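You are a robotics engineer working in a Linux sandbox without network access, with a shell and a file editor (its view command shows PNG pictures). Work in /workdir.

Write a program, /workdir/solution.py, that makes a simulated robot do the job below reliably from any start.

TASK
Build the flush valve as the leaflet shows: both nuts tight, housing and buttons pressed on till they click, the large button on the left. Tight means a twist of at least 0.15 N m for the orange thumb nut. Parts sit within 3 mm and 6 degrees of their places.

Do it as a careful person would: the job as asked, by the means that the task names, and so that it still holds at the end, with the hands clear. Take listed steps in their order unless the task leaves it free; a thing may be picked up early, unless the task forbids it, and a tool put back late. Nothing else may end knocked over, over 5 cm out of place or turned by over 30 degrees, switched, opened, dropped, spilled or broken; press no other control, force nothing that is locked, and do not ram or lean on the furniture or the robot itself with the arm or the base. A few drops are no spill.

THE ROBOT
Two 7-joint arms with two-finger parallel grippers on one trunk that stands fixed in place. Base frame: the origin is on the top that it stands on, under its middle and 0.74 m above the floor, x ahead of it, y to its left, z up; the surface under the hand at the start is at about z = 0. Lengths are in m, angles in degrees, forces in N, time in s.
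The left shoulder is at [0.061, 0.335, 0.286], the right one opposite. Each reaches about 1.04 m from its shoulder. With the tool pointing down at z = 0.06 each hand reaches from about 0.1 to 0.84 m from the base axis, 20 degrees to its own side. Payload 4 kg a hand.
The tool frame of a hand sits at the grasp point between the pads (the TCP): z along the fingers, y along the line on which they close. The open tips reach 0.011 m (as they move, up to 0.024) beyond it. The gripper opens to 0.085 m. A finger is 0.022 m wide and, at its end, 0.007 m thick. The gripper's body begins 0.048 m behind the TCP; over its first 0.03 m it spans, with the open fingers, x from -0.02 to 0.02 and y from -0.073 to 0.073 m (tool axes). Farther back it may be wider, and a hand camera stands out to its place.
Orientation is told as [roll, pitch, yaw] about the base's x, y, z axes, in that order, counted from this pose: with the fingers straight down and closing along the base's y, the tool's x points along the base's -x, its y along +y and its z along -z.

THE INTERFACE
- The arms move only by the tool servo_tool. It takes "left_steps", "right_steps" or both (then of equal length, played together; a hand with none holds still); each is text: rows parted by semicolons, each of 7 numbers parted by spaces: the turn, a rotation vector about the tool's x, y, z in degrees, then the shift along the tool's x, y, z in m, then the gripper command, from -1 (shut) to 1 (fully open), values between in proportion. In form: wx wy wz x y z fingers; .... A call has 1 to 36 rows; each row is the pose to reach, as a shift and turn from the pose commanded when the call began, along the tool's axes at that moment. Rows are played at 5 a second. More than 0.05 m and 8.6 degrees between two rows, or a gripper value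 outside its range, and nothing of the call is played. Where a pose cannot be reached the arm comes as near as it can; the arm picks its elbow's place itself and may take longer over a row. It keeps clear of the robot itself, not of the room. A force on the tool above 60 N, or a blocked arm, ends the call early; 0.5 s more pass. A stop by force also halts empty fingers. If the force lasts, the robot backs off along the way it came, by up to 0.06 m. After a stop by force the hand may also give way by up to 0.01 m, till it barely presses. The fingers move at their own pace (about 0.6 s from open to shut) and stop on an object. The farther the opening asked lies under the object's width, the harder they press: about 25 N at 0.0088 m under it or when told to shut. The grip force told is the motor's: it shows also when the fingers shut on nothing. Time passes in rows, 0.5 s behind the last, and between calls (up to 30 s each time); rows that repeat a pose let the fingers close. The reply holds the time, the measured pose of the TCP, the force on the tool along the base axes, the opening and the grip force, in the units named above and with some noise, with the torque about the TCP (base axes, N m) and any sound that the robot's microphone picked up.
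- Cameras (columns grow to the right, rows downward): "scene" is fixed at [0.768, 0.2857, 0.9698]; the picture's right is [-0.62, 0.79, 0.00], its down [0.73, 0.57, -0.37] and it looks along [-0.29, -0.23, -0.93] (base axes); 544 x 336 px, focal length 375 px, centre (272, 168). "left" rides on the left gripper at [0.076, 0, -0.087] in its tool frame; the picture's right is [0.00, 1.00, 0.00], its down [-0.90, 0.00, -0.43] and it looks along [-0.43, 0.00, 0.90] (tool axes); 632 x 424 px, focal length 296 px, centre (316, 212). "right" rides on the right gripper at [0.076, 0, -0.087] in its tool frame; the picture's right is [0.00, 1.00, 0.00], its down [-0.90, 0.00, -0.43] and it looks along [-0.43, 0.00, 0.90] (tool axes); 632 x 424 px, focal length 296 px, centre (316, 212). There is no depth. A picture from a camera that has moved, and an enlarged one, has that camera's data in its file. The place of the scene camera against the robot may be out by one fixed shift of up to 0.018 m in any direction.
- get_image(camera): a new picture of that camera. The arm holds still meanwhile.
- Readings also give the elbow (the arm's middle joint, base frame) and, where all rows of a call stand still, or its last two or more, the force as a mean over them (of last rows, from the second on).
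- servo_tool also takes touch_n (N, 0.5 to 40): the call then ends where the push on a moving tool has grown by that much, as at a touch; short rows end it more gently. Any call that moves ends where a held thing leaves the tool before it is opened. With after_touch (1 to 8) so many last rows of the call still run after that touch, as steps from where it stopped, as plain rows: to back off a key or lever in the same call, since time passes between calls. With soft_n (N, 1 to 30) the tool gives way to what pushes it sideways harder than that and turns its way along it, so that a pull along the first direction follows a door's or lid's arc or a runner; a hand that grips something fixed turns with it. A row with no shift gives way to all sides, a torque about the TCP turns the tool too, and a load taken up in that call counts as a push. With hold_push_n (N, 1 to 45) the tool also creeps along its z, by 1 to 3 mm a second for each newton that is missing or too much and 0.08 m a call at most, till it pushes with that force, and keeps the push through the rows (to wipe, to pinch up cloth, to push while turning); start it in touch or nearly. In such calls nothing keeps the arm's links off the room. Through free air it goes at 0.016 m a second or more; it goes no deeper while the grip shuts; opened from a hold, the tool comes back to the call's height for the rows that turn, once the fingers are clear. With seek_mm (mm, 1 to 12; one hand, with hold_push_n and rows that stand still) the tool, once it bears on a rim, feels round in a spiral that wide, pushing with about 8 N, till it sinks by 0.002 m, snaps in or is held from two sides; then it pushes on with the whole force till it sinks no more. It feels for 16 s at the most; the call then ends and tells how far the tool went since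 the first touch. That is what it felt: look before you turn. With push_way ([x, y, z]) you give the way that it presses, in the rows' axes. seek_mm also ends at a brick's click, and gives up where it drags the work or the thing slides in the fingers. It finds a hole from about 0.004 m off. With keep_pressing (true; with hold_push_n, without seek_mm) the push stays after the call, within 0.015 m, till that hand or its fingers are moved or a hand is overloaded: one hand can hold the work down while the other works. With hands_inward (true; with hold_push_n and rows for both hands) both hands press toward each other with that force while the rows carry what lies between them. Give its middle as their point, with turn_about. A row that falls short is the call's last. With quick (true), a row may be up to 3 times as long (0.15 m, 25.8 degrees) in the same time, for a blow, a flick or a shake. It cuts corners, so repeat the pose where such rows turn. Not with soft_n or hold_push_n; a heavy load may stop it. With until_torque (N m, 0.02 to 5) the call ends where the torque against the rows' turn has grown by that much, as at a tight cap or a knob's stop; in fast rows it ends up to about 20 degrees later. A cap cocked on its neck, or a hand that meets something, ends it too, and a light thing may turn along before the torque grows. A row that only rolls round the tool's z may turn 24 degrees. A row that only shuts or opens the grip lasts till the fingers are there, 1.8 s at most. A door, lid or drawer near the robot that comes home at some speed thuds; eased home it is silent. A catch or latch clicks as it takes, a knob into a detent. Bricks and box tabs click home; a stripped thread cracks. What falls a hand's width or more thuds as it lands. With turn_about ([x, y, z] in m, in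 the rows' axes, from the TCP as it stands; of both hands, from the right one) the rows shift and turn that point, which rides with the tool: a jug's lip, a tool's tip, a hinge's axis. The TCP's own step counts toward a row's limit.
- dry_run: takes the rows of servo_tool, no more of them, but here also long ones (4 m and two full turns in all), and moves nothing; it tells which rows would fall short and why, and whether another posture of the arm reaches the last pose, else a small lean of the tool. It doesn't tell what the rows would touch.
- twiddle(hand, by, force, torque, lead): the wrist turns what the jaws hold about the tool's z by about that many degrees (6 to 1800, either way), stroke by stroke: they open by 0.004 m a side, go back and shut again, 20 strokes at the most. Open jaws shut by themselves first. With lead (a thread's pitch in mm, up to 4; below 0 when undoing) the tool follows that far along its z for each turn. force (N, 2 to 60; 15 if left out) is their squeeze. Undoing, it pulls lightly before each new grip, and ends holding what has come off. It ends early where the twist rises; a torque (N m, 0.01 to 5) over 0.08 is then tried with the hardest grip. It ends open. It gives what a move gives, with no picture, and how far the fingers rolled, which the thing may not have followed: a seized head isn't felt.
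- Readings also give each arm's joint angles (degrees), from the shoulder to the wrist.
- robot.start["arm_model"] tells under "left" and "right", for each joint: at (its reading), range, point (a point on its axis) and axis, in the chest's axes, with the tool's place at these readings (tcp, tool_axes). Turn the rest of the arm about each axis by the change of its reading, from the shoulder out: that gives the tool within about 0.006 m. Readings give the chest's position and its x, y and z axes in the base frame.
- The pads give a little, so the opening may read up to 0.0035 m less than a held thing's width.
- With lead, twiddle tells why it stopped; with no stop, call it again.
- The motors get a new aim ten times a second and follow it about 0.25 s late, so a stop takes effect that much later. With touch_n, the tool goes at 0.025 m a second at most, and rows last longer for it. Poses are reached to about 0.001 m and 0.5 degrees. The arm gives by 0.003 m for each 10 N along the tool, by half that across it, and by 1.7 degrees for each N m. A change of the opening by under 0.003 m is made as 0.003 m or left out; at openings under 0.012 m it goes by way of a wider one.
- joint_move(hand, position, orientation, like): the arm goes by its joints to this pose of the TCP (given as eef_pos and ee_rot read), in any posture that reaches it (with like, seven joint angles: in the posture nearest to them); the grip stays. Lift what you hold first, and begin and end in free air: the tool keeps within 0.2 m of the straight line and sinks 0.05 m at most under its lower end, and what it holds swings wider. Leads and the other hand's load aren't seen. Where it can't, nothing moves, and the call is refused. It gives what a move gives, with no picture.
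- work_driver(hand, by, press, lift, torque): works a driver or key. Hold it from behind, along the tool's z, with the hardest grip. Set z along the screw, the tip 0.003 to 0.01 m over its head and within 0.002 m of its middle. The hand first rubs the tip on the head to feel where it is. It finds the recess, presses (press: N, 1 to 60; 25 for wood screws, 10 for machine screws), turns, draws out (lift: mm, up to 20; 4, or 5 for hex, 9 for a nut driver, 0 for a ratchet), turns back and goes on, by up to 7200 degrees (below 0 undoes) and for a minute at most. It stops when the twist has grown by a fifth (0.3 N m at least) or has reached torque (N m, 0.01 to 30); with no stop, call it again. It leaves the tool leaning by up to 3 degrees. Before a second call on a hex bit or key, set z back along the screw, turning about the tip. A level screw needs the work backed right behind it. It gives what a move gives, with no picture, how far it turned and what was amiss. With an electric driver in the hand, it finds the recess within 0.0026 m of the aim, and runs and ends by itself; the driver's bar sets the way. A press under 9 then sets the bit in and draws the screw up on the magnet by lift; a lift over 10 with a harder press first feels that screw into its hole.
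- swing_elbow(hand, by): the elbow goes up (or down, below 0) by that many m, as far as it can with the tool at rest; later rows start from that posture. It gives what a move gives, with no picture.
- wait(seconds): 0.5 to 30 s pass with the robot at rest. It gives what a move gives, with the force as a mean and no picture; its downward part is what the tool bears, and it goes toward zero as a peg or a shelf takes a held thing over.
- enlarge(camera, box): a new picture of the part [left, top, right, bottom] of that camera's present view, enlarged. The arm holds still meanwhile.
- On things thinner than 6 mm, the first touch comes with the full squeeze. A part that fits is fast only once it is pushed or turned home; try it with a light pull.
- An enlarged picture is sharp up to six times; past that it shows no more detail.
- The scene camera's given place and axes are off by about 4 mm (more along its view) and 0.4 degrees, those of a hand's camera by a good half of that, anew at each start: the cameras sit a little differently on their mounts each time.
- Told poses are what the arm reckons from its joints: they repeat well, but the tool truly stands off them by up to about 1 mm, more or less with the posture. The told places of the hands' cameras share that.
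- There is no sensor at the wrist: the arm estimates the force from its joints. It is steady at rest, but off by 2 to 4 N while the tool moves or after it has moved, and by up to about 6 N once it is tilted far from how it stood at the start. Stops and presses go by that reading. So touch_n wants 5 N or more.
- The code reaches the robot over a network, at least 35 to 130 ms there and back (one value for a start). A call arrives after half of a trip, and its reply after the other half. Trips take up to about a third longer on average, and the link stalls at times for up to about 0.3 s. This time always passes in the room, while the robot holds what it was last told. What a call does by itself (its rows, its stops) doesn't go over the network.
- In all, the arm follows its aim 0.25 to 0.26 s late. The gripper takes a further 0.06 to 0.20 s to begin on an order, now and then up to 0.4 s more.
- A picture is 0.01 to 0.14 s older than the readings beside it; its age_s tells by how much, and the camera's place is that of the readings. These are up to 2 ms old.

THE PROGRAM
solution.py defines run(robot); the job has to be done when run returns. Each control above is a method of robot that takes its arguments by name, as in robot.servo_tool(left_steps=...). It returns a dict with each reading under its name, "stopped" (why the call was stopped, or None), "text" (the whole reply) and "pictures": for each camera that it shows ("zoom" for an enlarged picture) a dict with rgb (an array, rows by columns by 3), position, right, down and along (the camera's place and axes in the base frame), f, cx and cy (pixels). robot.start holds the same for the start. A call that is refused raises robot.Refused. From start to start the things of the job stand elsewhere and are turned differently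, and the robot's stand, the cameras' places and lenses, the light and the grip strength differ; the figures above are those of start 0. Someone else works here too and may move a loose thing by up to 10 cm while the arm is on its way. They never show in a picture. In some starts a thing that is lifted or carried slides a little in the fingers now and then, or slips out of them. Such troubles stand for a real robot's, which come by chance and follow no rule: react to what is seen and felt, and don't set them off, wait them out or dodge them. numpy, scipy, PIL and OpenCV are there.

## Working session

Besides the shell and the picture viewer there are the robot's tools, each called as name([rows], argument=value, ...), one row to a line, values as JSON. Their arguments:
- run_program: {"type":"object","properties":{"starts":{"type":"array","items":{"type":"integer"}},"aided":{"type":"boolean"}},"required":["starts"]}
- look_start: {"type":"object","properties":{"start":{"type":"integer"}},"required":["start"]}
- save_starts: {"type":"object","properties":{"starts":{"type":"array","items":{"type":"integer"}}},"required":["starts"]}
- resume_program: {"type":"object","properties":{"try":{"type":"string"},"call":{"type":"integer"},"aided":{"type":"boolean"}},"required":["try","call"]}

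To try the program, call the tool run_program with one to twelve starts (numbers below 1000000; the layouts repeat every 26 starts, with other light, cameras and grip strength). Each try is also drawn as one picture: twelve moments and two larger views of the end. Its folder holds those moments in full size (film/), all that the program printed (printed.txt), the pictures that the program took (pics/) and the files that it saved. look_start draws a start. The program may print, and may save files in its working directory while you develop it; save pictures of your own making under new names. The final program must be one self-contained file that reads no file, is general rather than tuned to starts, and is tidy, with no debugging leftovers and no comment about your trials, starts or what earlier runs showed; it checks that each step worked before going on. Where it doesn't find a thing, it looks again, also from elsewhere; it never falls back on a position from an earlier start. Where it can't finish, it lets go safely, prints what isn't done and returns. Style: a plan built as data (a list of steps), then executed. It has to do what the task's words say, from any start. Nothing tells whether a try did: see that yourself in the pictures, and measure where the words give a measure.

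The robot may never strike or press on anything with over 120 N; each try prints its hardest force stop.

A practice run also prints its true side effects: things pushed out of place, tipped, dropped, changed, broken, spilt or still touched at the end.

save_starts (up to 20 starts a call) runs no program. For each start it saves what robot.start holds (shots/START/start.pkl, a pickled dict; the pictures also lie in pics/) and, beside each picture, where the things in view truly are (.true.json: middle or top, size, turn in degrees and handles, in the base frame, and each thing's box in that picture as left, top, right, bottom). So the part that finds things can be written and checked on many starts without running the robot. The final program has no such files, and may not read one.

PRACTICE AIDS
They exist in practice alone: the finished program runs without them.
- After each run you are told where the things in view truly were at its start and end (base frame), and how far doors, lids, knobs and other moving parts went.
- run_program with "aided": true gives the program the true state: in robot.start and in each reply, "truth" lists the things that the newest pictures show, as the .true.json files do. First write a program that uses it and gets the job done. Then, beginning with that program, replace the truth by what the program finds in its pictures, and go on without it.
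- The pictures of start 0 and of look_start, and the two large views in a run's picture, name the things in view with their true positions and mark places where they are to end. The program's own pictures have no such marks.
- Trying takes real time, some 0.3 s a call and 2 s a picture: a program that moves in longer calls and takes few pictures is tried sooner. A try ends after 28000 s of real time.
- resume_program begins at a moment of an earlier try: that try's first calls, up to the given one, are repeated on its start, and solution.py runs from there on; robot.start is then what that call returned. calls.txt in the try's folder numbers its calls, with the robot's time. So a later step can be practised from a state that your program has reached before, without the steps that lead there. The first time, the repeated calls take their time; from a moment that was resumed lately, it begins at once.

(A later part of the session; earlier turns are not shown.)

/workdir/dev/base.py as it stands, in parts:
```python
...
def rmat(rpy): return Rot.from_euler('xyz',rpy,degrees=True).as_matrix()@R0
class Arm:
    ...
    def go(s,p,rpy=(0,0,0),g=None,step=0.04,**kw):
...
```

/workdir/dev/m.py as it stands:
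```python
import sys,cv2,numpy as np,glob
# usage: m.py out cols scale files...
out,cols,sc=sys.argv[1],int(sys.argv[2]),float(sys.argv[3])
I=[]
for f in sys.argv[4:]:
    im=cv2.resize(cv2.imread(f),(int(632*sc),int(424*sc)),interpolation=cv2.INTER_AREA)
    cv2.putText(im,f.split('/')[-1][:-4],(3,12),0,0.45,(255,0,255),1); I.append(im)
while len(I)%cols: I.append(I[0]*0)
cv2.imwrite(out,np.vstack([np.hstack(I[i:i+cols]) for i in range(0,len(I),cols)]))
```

View /workdir/pics/a.png

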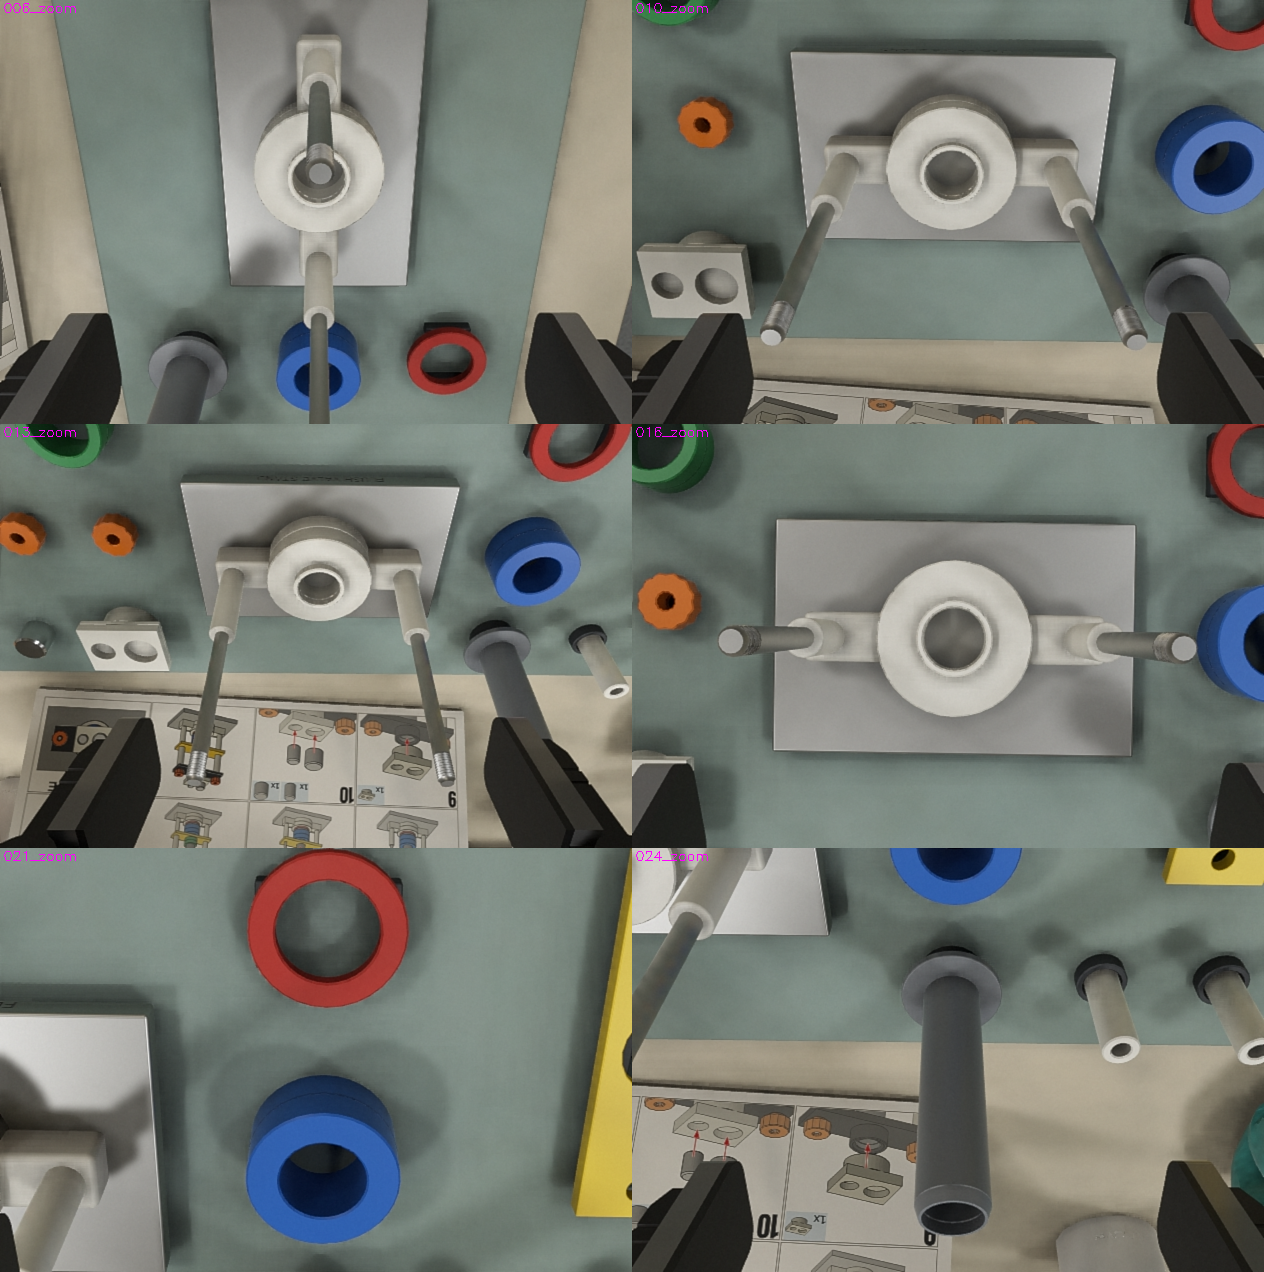

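View /workdir/pics/b.png

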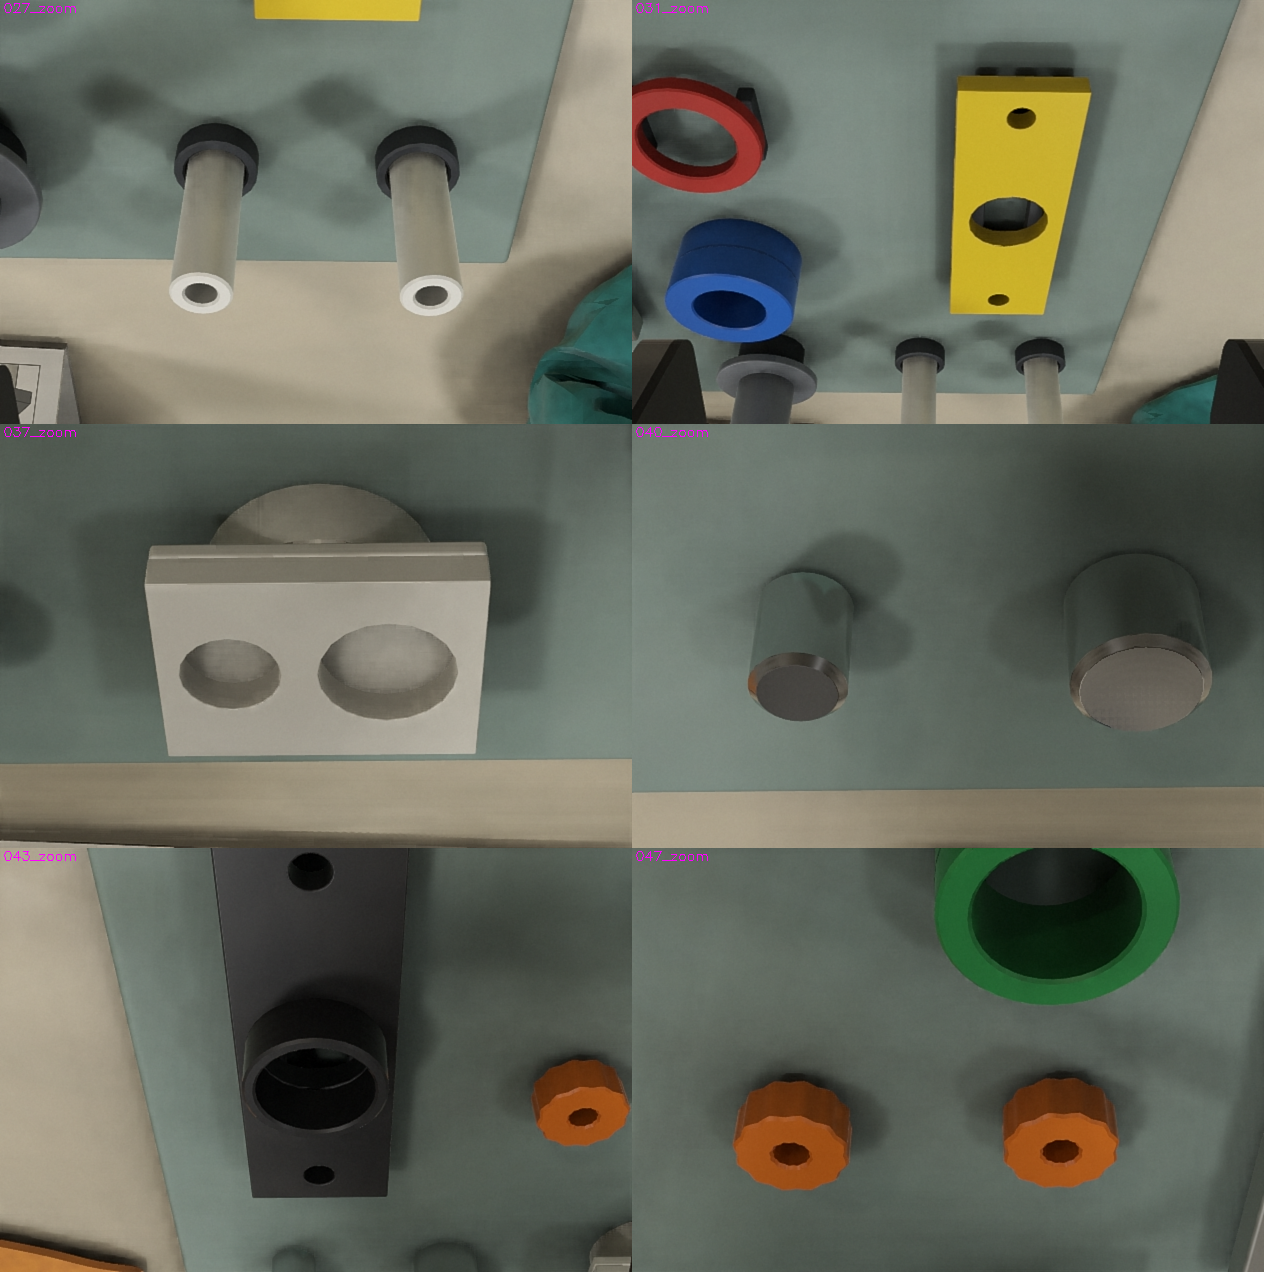

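```bash
cd /workdir; cat dev/base.py > solution.py; cat >> solution.py <<'E'
def zoom(robot,A,z,c=(316,212)):
    w,h=316/z,212/z
    robot.enlarge(camera=A.n,box=[int(c[0]-w),int(c[1]-h),int(c[0]+w),int(c[1]+h)])
def run(robot):
    L=Arm(robot,'left');R=Arm(robot,'right')
    L.go([0.50,0.30,0.30],(0,0,179))
    R.go([0.5,-0.2,0.35],(0,0,-90))
    R.go([0.5,-0.08,0.38],(0,64.5,-270+359.99-360+0),) if 0 else None
    R.go([0.5,-0.2,0.35],(0,0,-179))
    R.go([0.5,-0.2,0.35],(0,0,-270))
    R.go([0.5,-0.04,0.36],(0,-64.5,-270))
    for yaw,g in ((179,1),(90,1),(90,0.25),(90,-0.5),(90,-1)):
        L.go([0.50,0.30,0.26],(0,0,yaw),g=g)
        robot.wait(seconds=1)
        zoom(robot,R,1.5)
    robot.get_image(camera='left')
E
sed -i '/if 0 else None/d' solution.py
```

```text
(no output)
```

run_program(starts=[1], aided=true)

```text
start 1: the program ran to its end; ended at 32 s after 21 calls; force stops 0; side effects: none; picture: runs/008_start1/film.png
truly, at the start (base frame, m): red valve seal middle [0.545, -0.18, 0.022], turned 90.0 degrees; grey overflow tube middle [0.375, -0.18, 0.085], turned 90.0 degrees; large blue float middle [0.46, -0.18, 0.025], turned 90.0 degrees; small green float middle [0.55, 0.105, 0.022], turned 90.0 degrees; yellow guide bridge middle [0.505, -0.297, 0.022], turned 180.0 degrees; black top bridge middle [0.505, 0.24, 0.03], turned 180.0 degrees; white spacer sleeve middle [0.375, -0.26, 0.04], turned 90.0 degrees; white spacer sleeve middle [0.375, -0.325, 0.04], turned 90.0 degrees; orange thumb nut middle [0.475, 0.1, 0.018], turned 90.0 degrees; orange thumb nut middle [0.475, 0.162, 0.018], turned 90.0 degrees; white button housing middle [0.38, 0.115, 0.024], turned 90.0 degrees; large chrome button middle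 [0.375, 0.193, 0.021], turned 90.0 degrees; small chrome button middle [0.375, 0.251, 0.021], turned 90.0 degrees; valve seat middle [0.46, -0.035, 0.099], turned 90.0 degrees; flush valve kit board middle [0.46, -0.035, 0.012], turned 90.0 degrees; valve leaflet middle [0.178, 0.03, 0.133], turned 86.0 degrees
truly, at the end (base frame, m): red valve seal middle [0.545, -0.18, 0.022], turned 90.0 degrees; large blue float middle [0.46, -0.18, 0.025], turned 90.0 degrees; small green float middle [0.55, 0.105, 0.022], turned 90.0 degrees; yellow guide bridge middle [0.505, -0.297, 0.022], turned 180.0 degrees; black top bridge middle [0.505, 0.24, 0.03], turned 180.0 degrees; orange thumb nut middle [0.475, 0.1, 0.018], turned 90.0 degrees; orange thumb nut middle [0.475, 0.162, 0.018], turned 90.0 degrees; white button housing middle [0.38, 0.115, 0.024], turned 90.0 degrees; large chrome button middle [0.375, 0.193, 0.021], turned 90.0 degrees; small chrome button middle [0.375, 0.251, 0.021], turned 90.0 degrees; valve seat middle [0.46, -0.035, 0.099], turned 90.0 degrees; flush valve kit board middle [0.46, -0.035, 0.012], turned 90.0 degrees; orange towel middle [0.258, 0.419, 0.023], its own corners [[0.282, 0.464, 0.003], [0.149, 0.535, 0.011], [0.145, 0.469, 0.025], [0.395, 0.408, 0.003]], 26% lying open; valve leaflet middle [0.178, 0.03, 0.133], turned 86.0 degrees
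left [0.5 0.3 0.3] (0, 0, 179) -> [0.4996, 0.2999, 0.2999] [0.0, -0.1, 179.0] [-0.8, -2.3, 2.1] 0.0851 [-18.3, 22.0, -32.3, 84.0, 11.9, 77.5, -13.8] []
right [ 0.5  -0.2   0.35] (0, 0, -90) -> [0.5002, -0.2003, 0.3497] [-0.1, 0.0, -89.9] [-1.4, 0.4, -1.0] 0.0851 [3.3, 21.6, -20.1, 73.1, 7.2, 86.5, 67.5] []
right [ 0.5  -0.2   0.35] (0, 0, -179) -> [0.5004, -0.2002, 0.3498] [-0.1, -0.1, -178.9] [-1.1, -0.2, -0.7] 0.0851 [14.2, 20.4, -3.0, 73.4, 0.9, 86.2, -16.0] []
right [ 0.5  -0.2   0.35] (0, 0, -270) -> [0.4998, -0.1998, 0.35] [0.0, -0.1, 90.0] [0.3, 0.2, -0.1] 0.0851 [25.4, 20.1, 13.8, 74.1, -4.8, 86.3, -102.1] []
right [ 0.5  -0.04  0.36] (0, -64.5, -270) -> [0.5007, -0.0398, 0.3603] [-0.1, -64.6, 90.3] [0.3, -0.5, -2.7] 0.0851 [1.5, 25.2, 0.3, 98.3, -69.0, 75.6, -59.4] []
left [0.5  0.3  0.26] (0, 0, 179) -> [0.4998, 0.2996, 0.26] [0.0, -0.2, 179.1] [0.4, -1.0, 4.0] 0.0851 [-17.7, 23.8, -31.4, 89.2, 12.9, 70.9, -14.9] []
left [0.5  0.3  0.26] (0, 0, 90) -> [0.5, 0.3005, 0.2602] [0.0, 0.0, 89.9] [1.2, -0.6, 1.9] 0.0851 [-31.2, 30.1, -55.0, 88.9, 25.3, 74.2, 63.0] []
left [0.5  0.3  0.26] (0, 0, 90) -> [0.5, 0.3006, 0.2602] [0.0, 0.0, 90.1] [1.2, -0.8, 1.5] 0.0532 [-31.2, 30.1, -54.9, 88.9, 25.3, 74.2, 62.8] []
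left [0.5  0.3  0.26] (0, 0, 90) -> [0.5, 0.3006, 0.2602] [0.0, 0.0, 90.1] [1.1, -0.8, 1.8] 0.0213 [-31.2, 30.1, -54.9, 88.9, 25.3, 74.2, 62.8] []
left [0.5  0.3  0.26] (0, 0, 90) -> [0.5, 0.3006, 0.2602] [0.0, 0.0, 90.1] [1.3, -0.8, 1.6] 0.0 [-31.2, 30.1, -54.9, 88.9, 25.3, 74.2, 62.8] []
```

```bash
cd /workdir; python3 dev/m.py pics/a.png 2 1 runs/008_start1/pics/*zoom.png $(ls runs/008_start1/pics/*left.png | tail -1)
```

```text
(no output)
```

View /workdir/pics/a.png

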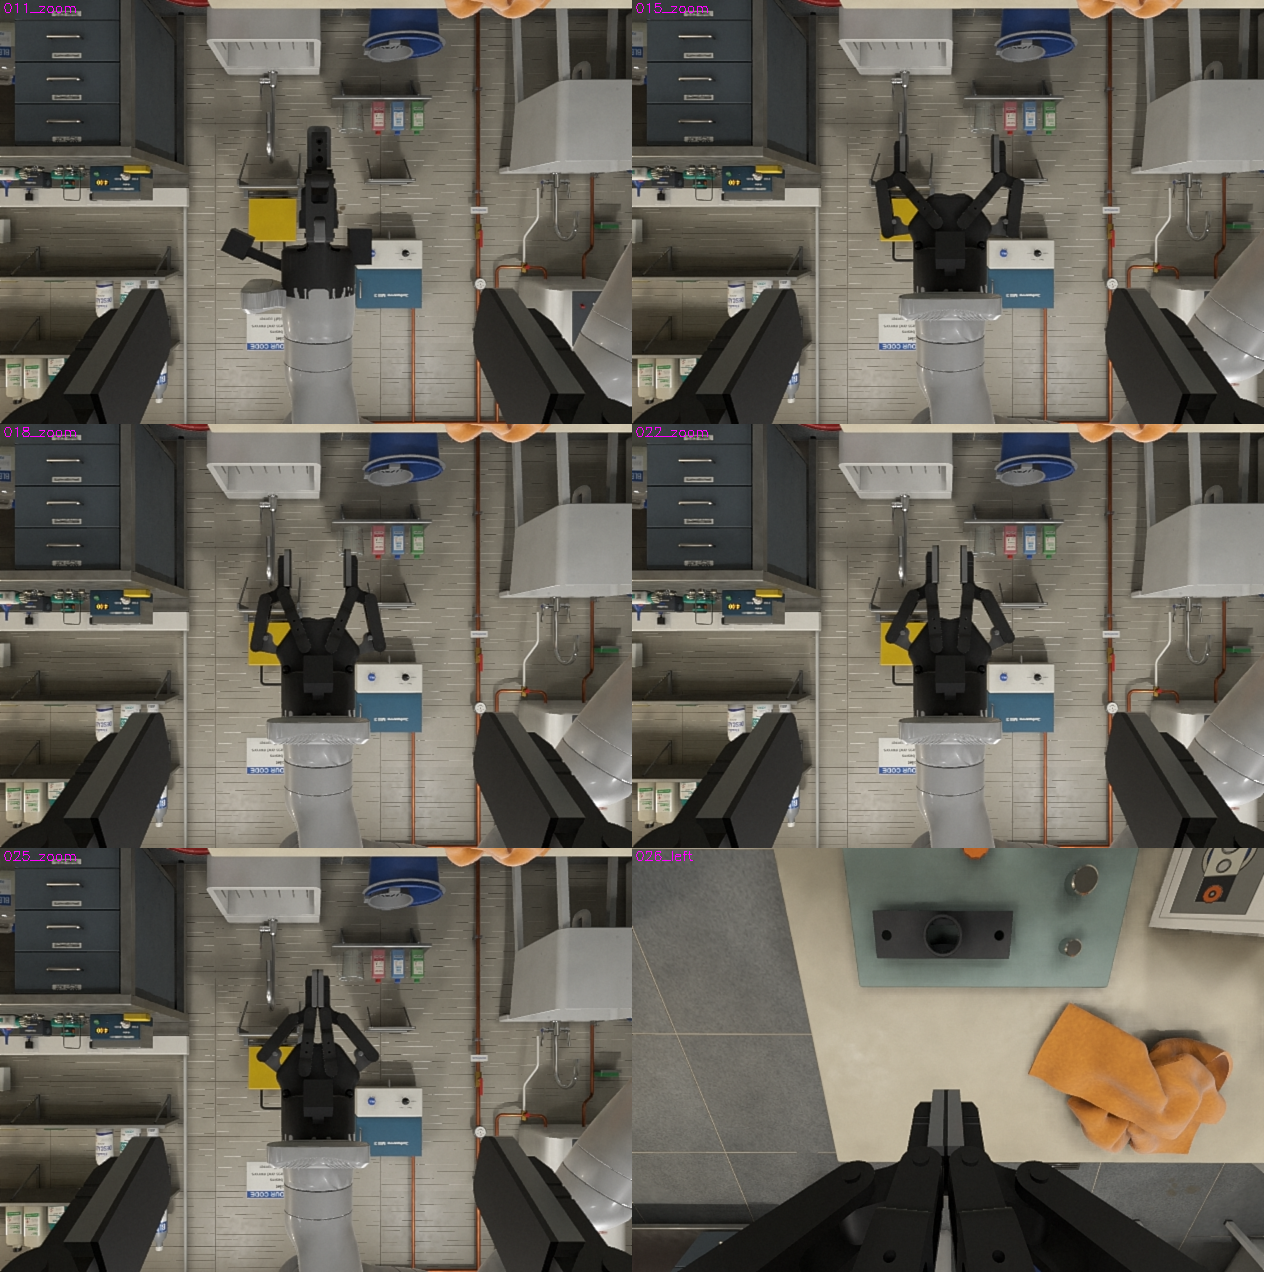

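```bash
cd /workdir; cat > dev/util.py <<'E'
import json,glob,cv2,numpy as np
def load(path):
    d=json.load(open(path[:-4]+'.json'))
    d={k:(np.array(v) if isinstance(v,list) else v) for k,v in d.items()}
    d['rgb']=cv2.imread(path)[...,::-1].copy()
    return d
E
cat > dev/geo.py <<'E'
import sys; sys.path.insert(0,'dev')
from util import *
from scipy.spatial.transform import Rotation as Rot
from scipy.optimize import least_squares
P={n:load(f'runs/007_start1/pics/{n:03d}_zoom.png') for n in (6,10,13,16,21,24,27,31,37,40,43,47)}
def ray(p,u,v):
    return p['position'],p['right']*(u-p['cx'])/p['f']+p['down']*(v-p['cy'])/p['f']+p['along']
def tri(obs):
    A=np.zeros((3,3));b=np.zeros(3)
    for n,u,v in obs:
        o,d=ray(P[n],u,v);d=d/np.linalg.norm(d);M=np.eye(3)-np.outer(d,d);A+=M;b+=M@o
    return np.linalg.solve(A,b)
def onx(n,u,v,x):
    o,d=ray(P[n],u,v);return o+d*(x-o[0])/d[0]
def onz(n,u,v,z):
    o,d=ray(P[n],u,v);return o+d*(z-o[2])/d[2]
np.set_printoptions(precision=4,suppress=True)
if __name__=='__main__':
    print('stud+',tri([(6,320,173),(10,138,338),(13,195,362),(16,99,217)]))
    print('stud-',tri([(10,504,341),(13,447,361),(16,552,225)]))
    print('lip',tri([(6,319,178),(10,320,176),(13,320,165),(16,322,215)]))
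    print('body l',tri([(10,255,169),(13,268,154),(16,246,214)]),tri([(10,385,170),(13,371,155),(16,400,215)]))
    print('plate',tri([(10,159,53),(13,181,60),(16,145,96)]),tri([(10,483,58),(13,459,64),(16,504,101)]))
    print('post',tri([(6,319,92),(10,194,210),(13,223,210)]),tri([(6,319,317),(10,446,214),(13,416,212)]))
    print('arm',tri([(10,194,152),(13,217,137),(16,178,190)]))
    print('tube top',onx(24,321,368,0.375),'flange',onx(24,319,142,0.375))
E
python3 dev/geo.py
```

```text
stud+ [0.4594 0.0186 0.1913]
stud- [ 0.4581 -0.0924  0.1898]
lip [ 0.4593 -0.0369  0.0584]
body l [ 0.457  -0.0035  0.0457] [ 0.4578 -0.0712  0.0464]
plate [0.5113 0.0468 0.0241] [ 0.5118 -0.1209  0.0248]
post [0.4605 0.0183 0.1014] [ 0.4606 -0.0914  0.1011]
arm [0.4664 0.0281 0.0421]
tube top [ 0.375  -0.182   0.1604] flange [ 0.375  -0.1819  0.0304]
```

```bash
cd /workdir; cat > dev/core0.py <<'E'
import numpy as np, cv2
from scipy.spatial.transform import Rotation
MM = 0.001
class Pose:
    def __init__(self, p=(0,0,0), R=np.eye(3)):
        self.p, self.R = np.array(p, float), np.array(R, float)
    def __matmul__(self, other):
        return Pose(self.p + self.R @ other.p, self.R @ other.R)
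    def inverse(self):
        return Pose(-self.R.T @ self.p, self.R.T)
    def apply(self, points):
        return np.asarray(points) @ self.R.T + self.p
def turn(v): return Rotation.from_rotvec(v).as_matrix()
def upright(p, yaw=0): return Pose(p, turn([0,0,np.radians(yaw)]))
class View:
    def __init__(self, picture, mount=Pose()):
        self.rgb = picture['rgb']
        self.image = cv2.GaussianBlur(np.sqrt(self.rgb.astype(np.float32) + 4) * 16, (0, 0), 0.7)
        axes = np.array([picture[k] for k in ('right', 'down', 'along')], float).T
        self.told = Pose(picture['position'], Rotation.from_matrix(axes).as_matrix())
        self.pose = self.told @ mount
        self.f = float(picture['f']); self.centre = np.array([picture['cx'], picture['cy']]) - 0.5
    def project(self, points):
        q = (points - self.pose.p) @ self.pose.R
        return self.f * q[..., :2] / np.maximum(q[..., 2:], 1e-3) + self.centre
    def slopes(self, points):
        q = (points - self.pose.p) @ self.pose.R
        rows = self.pose.R.T[None, :2] - (q[:, :2] / q[:, 2:])[..., None] * self.pose.R[:, 2]
        return rows * (self.f / q[:, 2])[:, None, None]
    def sample(self, px):
        px = px.astype(np.float32)
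        return cv2.remap(self.image, px[..., 0], px[..., 1], cv2.INTER_LINEAR, borderMode=cv2.BORDER_REPLICATE)
E
cat > dev/prof.py <<'E'
# radial / axial sections: for an axis, accumulate edge evidence over (r,z) in many views
import sys; sys.path.insert(0,'dev')
from util import *; from core0 import *
def evidence(views,c,rs,zs,arc=None):
    a=np.linspace(0,2*np.pi,90,endpoint=False)
    E=np.zeros((len(zs),len(rs)))
    for v in views:
        g=[cv2.Sobel(v.image,cv2.CV_32F,*d)/8 for d in ((1,0),(0,1))]
        for i,z in enumerate(zs):
            P=np.stack([c[0]+rs[:,None]*np.cos(a),c[1]+rs[:,None]*np.sin(a),z+0*rs[:,None]*a],-1)
            px=v.project(P).astype(np.float32); t=np.roll(px,1,1)-np.roll(px,-1,1); t/=np.linalg.norm(t,axis=-1,keepdims=True)
            gx,gy=[cv2.remap(k,px[...,0],px[...,1],cv2.INTER_LINEAR) for k in g]
            m=np.linalg.norm(gx*t[...,1:]-gy*t[...,:1],axis=-1)
            E[i]+=np.log1p(m/2).mean(1)
    return E/len(views)
E
cat dev/base.py > solution.py; cat >> solution.py <<'E'
def view(robot,A,pt,yaw,d=0.17,pitch=0,zoom=None):
    R=rmat((0,pitch,yaw)); cam=np.array([0.076,0,-0.087]); al=np.array([-0.43,0,0.903])
    p=np.array(pt)-R@(cam+d*al)
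    if abs(yaw-A.yaw)>100: A.go(A.p,(0,0,(yaw+A.yaw)/2))
    A.go(p,(0,pitch,yaw)); A.yaw=yaw
    w,h=316/zoom,212/zoom
    robot.wait(seconds=0.5)
    robot.enlarge(camera=A.n,box=[int(316-w),int(212-h),int(316+w),int(212+h)])
def run(robot):
    L=Arm(robot,'left');R=Arm(robot,'right')
    L.go([0.45,0.40,0.35],(0,0,90));L.yaw=90
    R.go([0.5,-0.2,0.35],(0,0,-90));R.yaw=-90
    y=-0.035
    for yaw in (-70,-180,-290):
        view(robot,R,[0.46,y,0.10],yaw,0.26,zoom=1.8)
    for yaw in (-290,-180,-70):
        view(robot,R,[0.46,y,0.05],yaw,0.31,zoom=5)
    for yaw in (-70,-180,-290):
        view(robot,R,[0.46,y-0.055,0.18],yaw,0.18,zoom=6)
    for pt,d,z in (([0.375,y-0.145,0.15],0.18,5),([0.50,y-0.145,0.03],0.3,3.5),([0.375,y-0.145,0.03],0.3,5),([0.375,y-0.29,0.06],0.25,6),([0.505,y-0.262,0.02],0.2,2)):
        for yaw in (-290,-180,-70)[::1 if R.yaw<-180 else -1]:
            view(robot,R,pt,yaw,d,zoom=z)
    R.go([0.45,-0.35,0.3],(0,0,-179))
    for pt,d,z in (([0.38,y+0.15,0.035],0.3,6),([0.375,y+0.26,0.025],0.2,3.5),([0.505,y+0.275,0.03],0.2,2),([0.475,y+0.197,0.02],0.18,5),([0.55,y+0.14,0.025],0.2,4)):
        for yaw in (70,180,290)[::1 if L.yaw<180 else -1]:
            view(robot,L,pt,yaw,d,zoom=z)
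E
```

```text
(no output)
```

run_program(starts=[1], aided=true)

```text
start 1: the program ran to its end; ended at 184 s after 146 calls; force stops 0; side effects: none; picture: runs/009_start1/film.png
truly, at the start (base frame, m): red valve seal middle [0.545, -0.18, 0.022], turned 90.0 degrees; grey overflow tube middle [0.375, -0.18, 0.085], turned 90.0 degrees; large blue float middle [0.46, -0.18, 0.025], turned 90.0 degrees; small green float middle [0.55, 0.105, 0.022], turned 90.0 degrees; yellow guide bridge middle [0.505, -0.297, 0.022], turned 180.0 degrees; black top bridge middle [0.505, 0.24, 0.03], turned 180.0 degrees; white spacer sleeve middle [0.375, -0.26, 0.04], turned 90.0 degrees; white spacer sleeve middle [0.375, -0.325, 0.04], turned 90.0 degrees; orange thumb nut middle [0.475, 0.1, 0.018], turned 90.0 degrees; orange thumb nut middle [0.475, 0.162, 0.018], turned 90.0 degrees; white button housing middle [0.38, 0.115, 0.024], turned 90.0 degrees; large chrome button middle [0.375, 0.193, 0.021], turned 90.0 degrees; small chrome button middle [0.375, 0.251, 0.021], turned 90.0 degrees; valve seat middle [0.46, -0.035, 0.099], turned 90.0 degrees; flush valve kit board middle [0.46, -0.035, 0.012], turned 90.0 degrees; valve leaflet middle [0.178, 0.03, 0.133], turned 86.0 degrees
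truly, at the end (base frame, m): red valve seal middle [0.545, -0.18, 0.022], turned 90.0 degrees; grey overflow tube middle [0.375, -0.18, 0.085], turned 90.0 degrees; large blue float middle [0.46, -0.18, 0.025], turned 90.0 degrees; small green float middle [0.55, 0.105, 0.022], turned 90.0 degrees; yellow guide bridge middle [0.505, -0.297, 0.022], turned 180.0 degrees; black top bridge middle [0.505, 0.24, 0.03], turned 180.0 degrees; white spacer sleeve middle [0.375, -0.26, 0.04], turned 90.0 degrees; white spacer sleeve middle [0.375, -0.325, 0.04], turned 90.0 degrees; orange thumb nut middle [0.475, 0.1, 0.018], turned 90.0 degrees; orange thumb nut middle [0.475, 0.162, 0.018], turned 90.0 degrees; white button housing middle [0.38, 0.115, 0.024], turned 90.0 degrees; large chrome button middle [0.375, 0.193, 0.021], turned 90.0 degrees; small chrome button middle [0.375, 0.251, 0.021], turned 90.0 degrees; valve seat middle [0.46, -0.035, 0.099], turned 90.0 degrees; flush valve kit board middle [0.46, -0.035, 0.012], turned 90.0 degrees; teal work t-shirt middle [0.239, -0.494, 0.046], its own corners (two of the hem, then the upper outer ends) [[0.196, -0.592, 0.002], [0.214, -0.56, 0.001], [0.279, -0.59, 0.031], [0.264, -0.59, 0.004]], the middle of its top edge [0.261, -0.435, 0.079], 12% lying open
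 [0.3709, 0.2157, 0.1189] [-0.3, 0.1, 69.9] [0.3, -2.0, 1.8] 0.0851 [-24.1, 35.1, -62.4, 122.3, 43.1, 48.3, 45.0] []
left [0.5016 0.2306 0.1236] (0, 0, 70) -> [0.5015, 0.2311, 0.1229] [0.3, 0.1, 70.0] [-1.1, -0.3, 1.3] 0.0851 [-22.3, 46.4, -58.5, 99.1, 44.5, 61.4, 58.4] []
left [0.5016 0.2306 0.1236] (0, 0, 125.0) -> [0.5016, 0.2313, 0.1237] [0.1, -0.1, 125.0] [0.0, -2.8, 1.2] 0.0851 [-16.0, 40.1, -45.1, 99.4, 33.7, 55.2, 12.5] []
left [0.515  0.24   0.1236] (0, 0, 180) -> [0.5151, 0.2402, 0.1234] [0.2, -0.1, 179.9] [-0.1, -2.2, 2.5] 0.0851 [-8.1, 36.4, -29.3, 97.7, 21.5, 51.6, -29.8] []
left [0.515  0.24   0.1236] (0, 0, 235.0) -> [0.5151, 0.2402, 0.1243] [0.0, -0.1, -124.9] [-1.6, 0.0, 1.2] 0.0851 [1.1, 33.8, -14.8, 97.9, 10.6, 49.7, -75.5] []
left [0.5016 0.2494 0.1236] (0, 0, 290) -> [0.5016, 0.2501, 0.1239] [0.1, 0.0, -69.9] [1.4, -1.5, 3.9] 0.0851 [10.1, 31.1, 0.0, 101.6, 0.1, 47.3, -120.2] []
left [0.4745 0.1633 0.0955] (0, 0, 290) -> [0.4739, 0.1633, 0.0954] [0.1, 0.2, -70.2] [2.2, -1.7, 1.9] 0.0851 [21.4, 33.7, -0.7, 103.6, 0.9, 42.7, -132.5] []
left [0.4745 0.1633 0.0955] (0, 0, 235.0) -> [0.4743, 0.1631, 0.0956] [0.1, 0.1, -125.3] [-1.5, -0.2, 1.7] 0.0851 [11.8, 34.8, -14.8, 103.2, 12.3, 43.4, -87.7] []
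left [0.4764 0.162  0.0955] (0, 0, 180) -> [0.4763, 0.162, 0.0952] [-0.1, 0.2, -180.0] [-0.8, 1.2, 3.1] 0.0851 [2.3, 37.9, -29.7, 102.5, 25.1, 46.2, -44.5] []
left [0.4764 0.162  0.0955] (0, 0, 125.0) -> [0.4757, 0.1628, 0.0958] [-0.1, -0.1, 124.9] [1.0, -1.0, 2.1] 0.0851 [-6.2, 42.4, -44.3, 102.1, 37.4, 51.3, 0.0] []
left [0.4745 0.1607 0.0955] (0, 0, 70) -> [0.4743, 0.1606, 0.0959] [-0.1, 0.1, 70.0] [-1.1, 0.2, 1.4] 0.0851 [-12.9, 49.0, -58.5, 102.1, 49.0, 58.3, 44.9] []
left [0.5466 0.0956 0.1186] (0, 0, 70) -> [0.5465, 0.0959, 0.1181] [0.2, 0.1, 70.2] [0.2, -0.6, 1.3] 0.0851 [-2.4, 54.7, -56.5, 80.6, 46.4, 69.6, 50.8] []
left [0.5466 0.0956 0.1186] (0, 0, 125.0) -> [0.5465, 0.096, 0.1191] [0.1, 0.0, 124.9] [0.1, -0.3, 1.9] 0.0851 [1.9, 49.9, -45.2, 81.0, 36.8, 64.5, 2.4] []
left [0.56   0.105  0.1186] (0, 0, 180) -> [0.5598, 0.105, 0.1192] [0.1, 0.0, 179.9] [0.4, -0.8, 2.2] 0.0851 [6.8, 46.7, -32.0, 79.4, 26.0, 61.2, -43.1] []
left [0.56   0.105  0.1186] (0, 0, 235.0) -> [0.5593, 0.1052, 0.1188] [-0.1, 0.0, -124.8] [-0.2, -1.3, 1.6] 0.0851 [14.1, 43.9, -18.0, 79.7, 14.6, 58.7, -90.3] []
left [0.5466 0.1144 0.1186] (0, 0, 290) -> [0.5463, 0.1149, 0.1188] [0.1, -0.1, -70.1] [1.5, -0.2, 2.8] 0.0851 [21.3, 40.5, -4.1, 84.1, 3.2, 55.4, -136.1] []
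```

```bash
cd /workdir; python3 dev/m.py pics/a.png 6 0.42 runs/009_start1/pics/*zoom.png
```

```text
(no output)
```

View /workdir/pics/a.png

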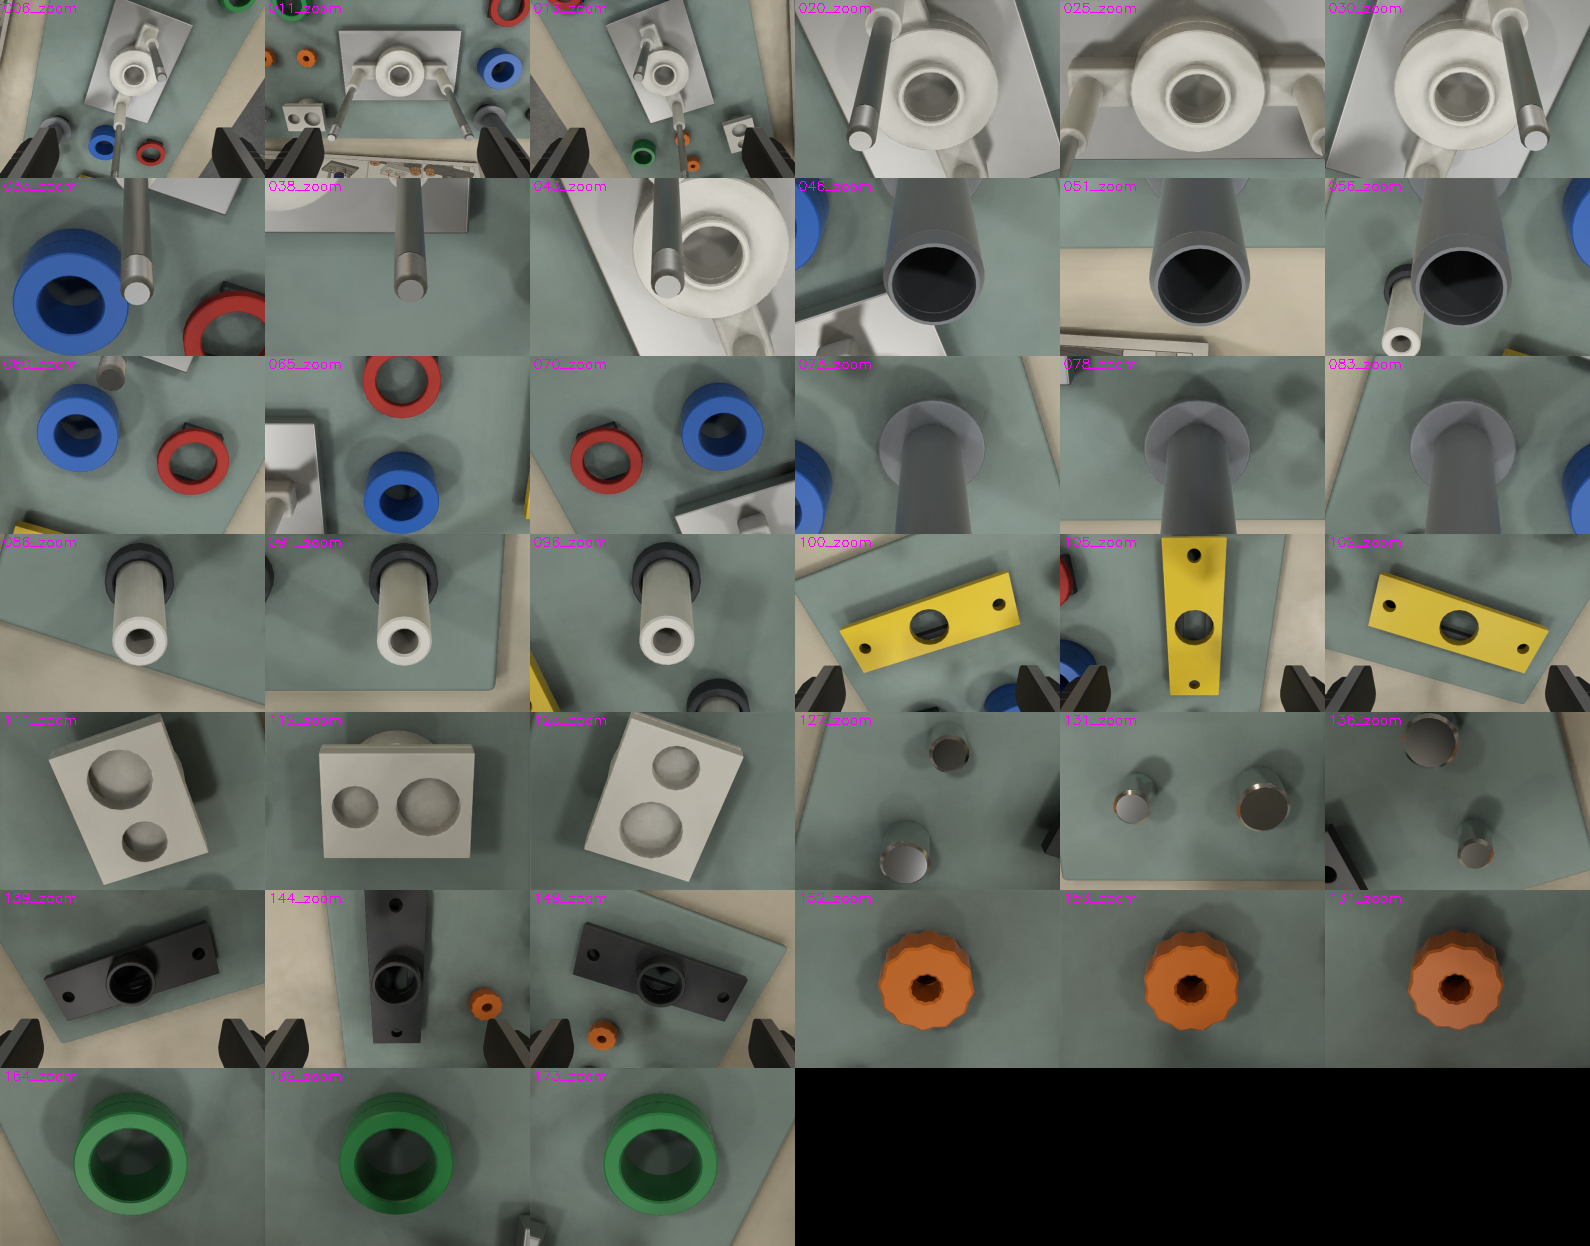

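```bash
cd /workdir; cat > dev/geo2.py <<'E'
import sys; sys.path.insert(0,'dev')
from prof import *
from scipy.optimize import minimize
import pickle
F=sorted(glob.glob('runs/009_start1/pics/*zoom.png')); PIC=[load(f) for f in F]
a=np.linspace(0,2*np.pi,120,endpoint=False)
def circ(c,r): return np.stack([c[0]+r*np.cos(a),c[1]+r*np.sin(a),c[2]+0*a],-1)
def match(v,P,T,reach):
    px=v.project(P); t=v.project(P+T*1e-4)-px; t/=np.linalg.norm(t,axis=1,keepdims=True); n=t[:,::-1]*[1,-1]
    s=np.arange(-reach,reach+.01,0.5)
    pr=sum(v.sample(px[:,None]+s[None,:,None]*n[:,None]+k*t[:,None]) for k in(-1,0,1))/3
    g=np.linalg.norm(pr[:,2:]-pr[:,:-2],axis=-1); s=s[1:-1]
    k=np.clip(g.argmax(1),1,len(s)-2); i=np.arange(len(k)); A,B,C=g[i,k-1],g[i,k],g[i,k+1]
    off=s[k]+0.25*np.clip((A-C)/np.minimum(A-2*B+C,-1e-6),-2,2)
    ok=(B>3)&(px>3).all(1)&(px<[628,420]).all(1)&(B>=A)&(B>=C)
    return px+off[:,None]*n,n,ok
from scipy.optimize import least_squares
def calib(items):
    x=np.zeros(6+len(items))
    M=lambda x:Pose(x[:3]*MM,turn(np.radians(x[3:6])))
    V={i:View(PIC[i]) for it in items for i in it[0]}
    for reach in (3,2,1.5,1,0.7,0.5,0.5):
        obs=[]
        for j,(ids,c,r) in enumerate(items):
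            for i in ids:
                v=V[i]; v.pose=v.told@M(x); P=circ(c,r+x[6+j]*MM)
                sc=v.f/np.linalg.norm(v.pose.p-c)*MM
                q,n,ok=match(v,P,np.stack([-np.sin(a),np.cos(a),0*a],-1),max(2,round(reach*sc)))
                obs.append((j,v,c,r,q,n,ok,sc))
        def res(x):
            o=[];m=M(x)
            for j,v,c,r,q,n,ok,sc in obs:
                v.pose=v.told@m
                o.append((((v.project(circ(c,r+x[6+j]*MM))-q)*n).sum(1)/sc)[ok])
            return np.concatenate(o+[x[6:]*0.3,x[:3]*.05,x[3:6]*.5])
        x=least_squares(res,x,loss='cauchy',f_scale=reach/3).x
    print(np.round(x,2),np.median(abs(res(x))),[round(it[2]*1000+d,2) for it,d in zip(items,x[6:])])
    return M(x)
y=-0.035
if __name__=='__main__':
  mr=calib([([9,10,11],(0.375,y-.145,0.159),0.012),([12,13,14],(0.545,y-.145,0.025),0.026),([12,13,14],(0.545,y-.145,0.025),0.0175),([12,13,14],(0.46,y-.145,0.040),0.0158),([18,19,20],(0.375,y-.29,0.07),0.009),([21,22,23],(0.505,y-.262,0.026),0.016),([21,22,23],(0.56,y-.262,0.026),0.005),([21,22,23],(0.45,y-.262,0.026),0.005),([0,1,2],(0.46,y+.055,0.188),0.0035),([0,1,2,6,7,8],(0.46,y-.055,0.188),0.0035)])
  ml=calib([([36,37,38],(0.55,y+.14,0.034),0.022),([36,37,38],(0.55,y+.14,0.034),0.016),([33,34,35],(0.475,y+.197,0.026),0.0128),([27,28,29],(0.375,y+.228,0.032),0.011),([27,28,29],(0.375,y+.286,0.032),0.0075),([30,31,32],(0.56,y+.275,0.026),0.005),([30,31,32],(0.45,y+.275,0.026),0.005)])
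  pickle.dump([(m.p,m.R) for m in (mr,ml)],open('dev/mounts.pkl','wb'))
  rows=[]
  for name,m,ids,c,r1,z0,z1 in [('seat',mr,[3,4,5],(0.46,y),40,20,70),('post',mr,[0,1,2,3,4,5],(0.46,y+.055),14,75,125),('stud',mr,[6,7,8],(0.46,y-.055),10,145,195),('tube',mr,[9,10,11],(.375,y-.145),20,120,170),('flange',mr,[15,16,17],(.375,y-.145),30,5,55),('sleeve',mr,[18,19,20],(.375,y-.29),15,30,80),('black',ml,[30,31,32],(.505,y+.275),25,5,55),('nut',ml,[33,34,35],(.475,y+.197),18,0,50),('big',ml,[27,28,29],(.375,y+.228),16,0,50)]:
    rs=np.arange(1,r1,0.1)*MM; zs=np.arange(z0,z1,0.25)*MM
    E=evidence([View(PIC[i],m) for i in ids],c,rs,zs)
    from scipy.ndimage import maximum_filter
    pk=np.argwhere((E==maximum_filter(E,(13,7)))); pk=sorted(pk,key=lambda k:-E[tuple(k)])[:7]
    print(name,[(round(rs[j]*1e3,1).item(),round(zs[i]*1e3,1).item(),round(E[i,j],2).item()) for i,j in pk])
E
python3 dev/geo2.py
```

```text
[-1.83 -2.17  2.05 -0.    0.06 -0.   -0.5  -0.04 -0.38 -0.3  -0.26 -0.71
 -0.22 -0.5  -0.27 -0.49] 0.12840503960925423 [np.float64(11.5), np.float64(25.96), np.float64(17.12), np.float64(15.5), np.float64(8.74), np.float64(15.29), np.float64(4.78), np.float64(4.5), np.float64(3.23), np.float64(3.01)]
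[ 0.58 -0.69  4.98 -0.12 -0.01 -0.19 -0.68 -0.32 -0.17 -0.63 -0.24 -0.06
  0.17] 0.11978379244979223 [np.float64(21.32), np.float64(15.68), np.float64(12.63), np.float64(10.37), np.float64(7.26), np.float64(4.94), np.float64(5.17)]
seat [(13.6, 55.5, 2.22), (12.4, 52.0, 1.58), (14.8, 52.5, 1.53), (13.5, 49.5, 1.42), (33.4, 49.2, 1.41), (16.0, 55.2, 1.39), (16.7, 49.0, 1.3)]
post [(4.0, 98.5, 1.37), (7.0, 97.5, 1.11), (2.1, 88.8, 1.01), (4.1, 108.0, 0.97), (5.9, 102.3, 0.95), (4.1, 114.8, 0.93), (4.8, 93.2, 0.91)]
stud [(3.2, 186.2, 1.16), (1.2, 166.0, 1.11), (3.0, 175.3, 1.05), (1.0, 178.2, 1.02), (1.2, 182.0, 1.01), (2.1, 172.0, 0.98), (1.2, 169.8, 0.97)]
tube [(11.5, 159.0, 2.6), (12.1, 157.8, 1.8), (10.4, 156.2, 1.77), (11.0, 155.0, 1.62), (12.6, 159.0, 1.55), (1.0, 131.5, 1.44), (14.4, 154.0, 1.39)]
flange [(25.2, 31.8, 1.21), (14.2, 32.8, 0.65), (22.3, 22.8, 0.61), (15.6, 34.5, 0.58), (18.5, 13.2, 0.56), (18.9, 14.5, 0.56), (19.6, 15.5, 0.56)]
sleeve [(4.9, 69.8, 1.95), (8.5, 69.5, 1.51), (1.1, 61.8, 1.45), (2.3, 63.8, 1.32), (3.5, 66.2, 1.32), (6.2, 74.0, 1.08), (11.5, 30.0, 1.02)]
black [(15.7, 41.2, 2.58), (17.3, 37.8, 1.96), (18.6, 41.5, 1.8), (13.9, 29.0, 1.64), (1.0, 5.0, 1.62), (16.8, 44.8, 1.57), (3.9, 12.2, 1.56)]
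nut [(4.3, 25.5, 2.0), (2.1, 20.5, 1.6), (1.7, 19.8, 1.59), (1.1, 18.5, 1.56), (12.7, 25.8, 1.53), (2.9, 28.8, 1.16), (1.0, 15.2, 1.0)]
big [(10.3, 32.0, 1.98), (11.8, 30.5, 1.44), (1.3, 7.0, 1.18), (1.0, 11.5, 0.78), (1.6, 12.8, 0.77), (2.8, 4.2, 0.75), (4.4, 1.0, 0.68)]
```

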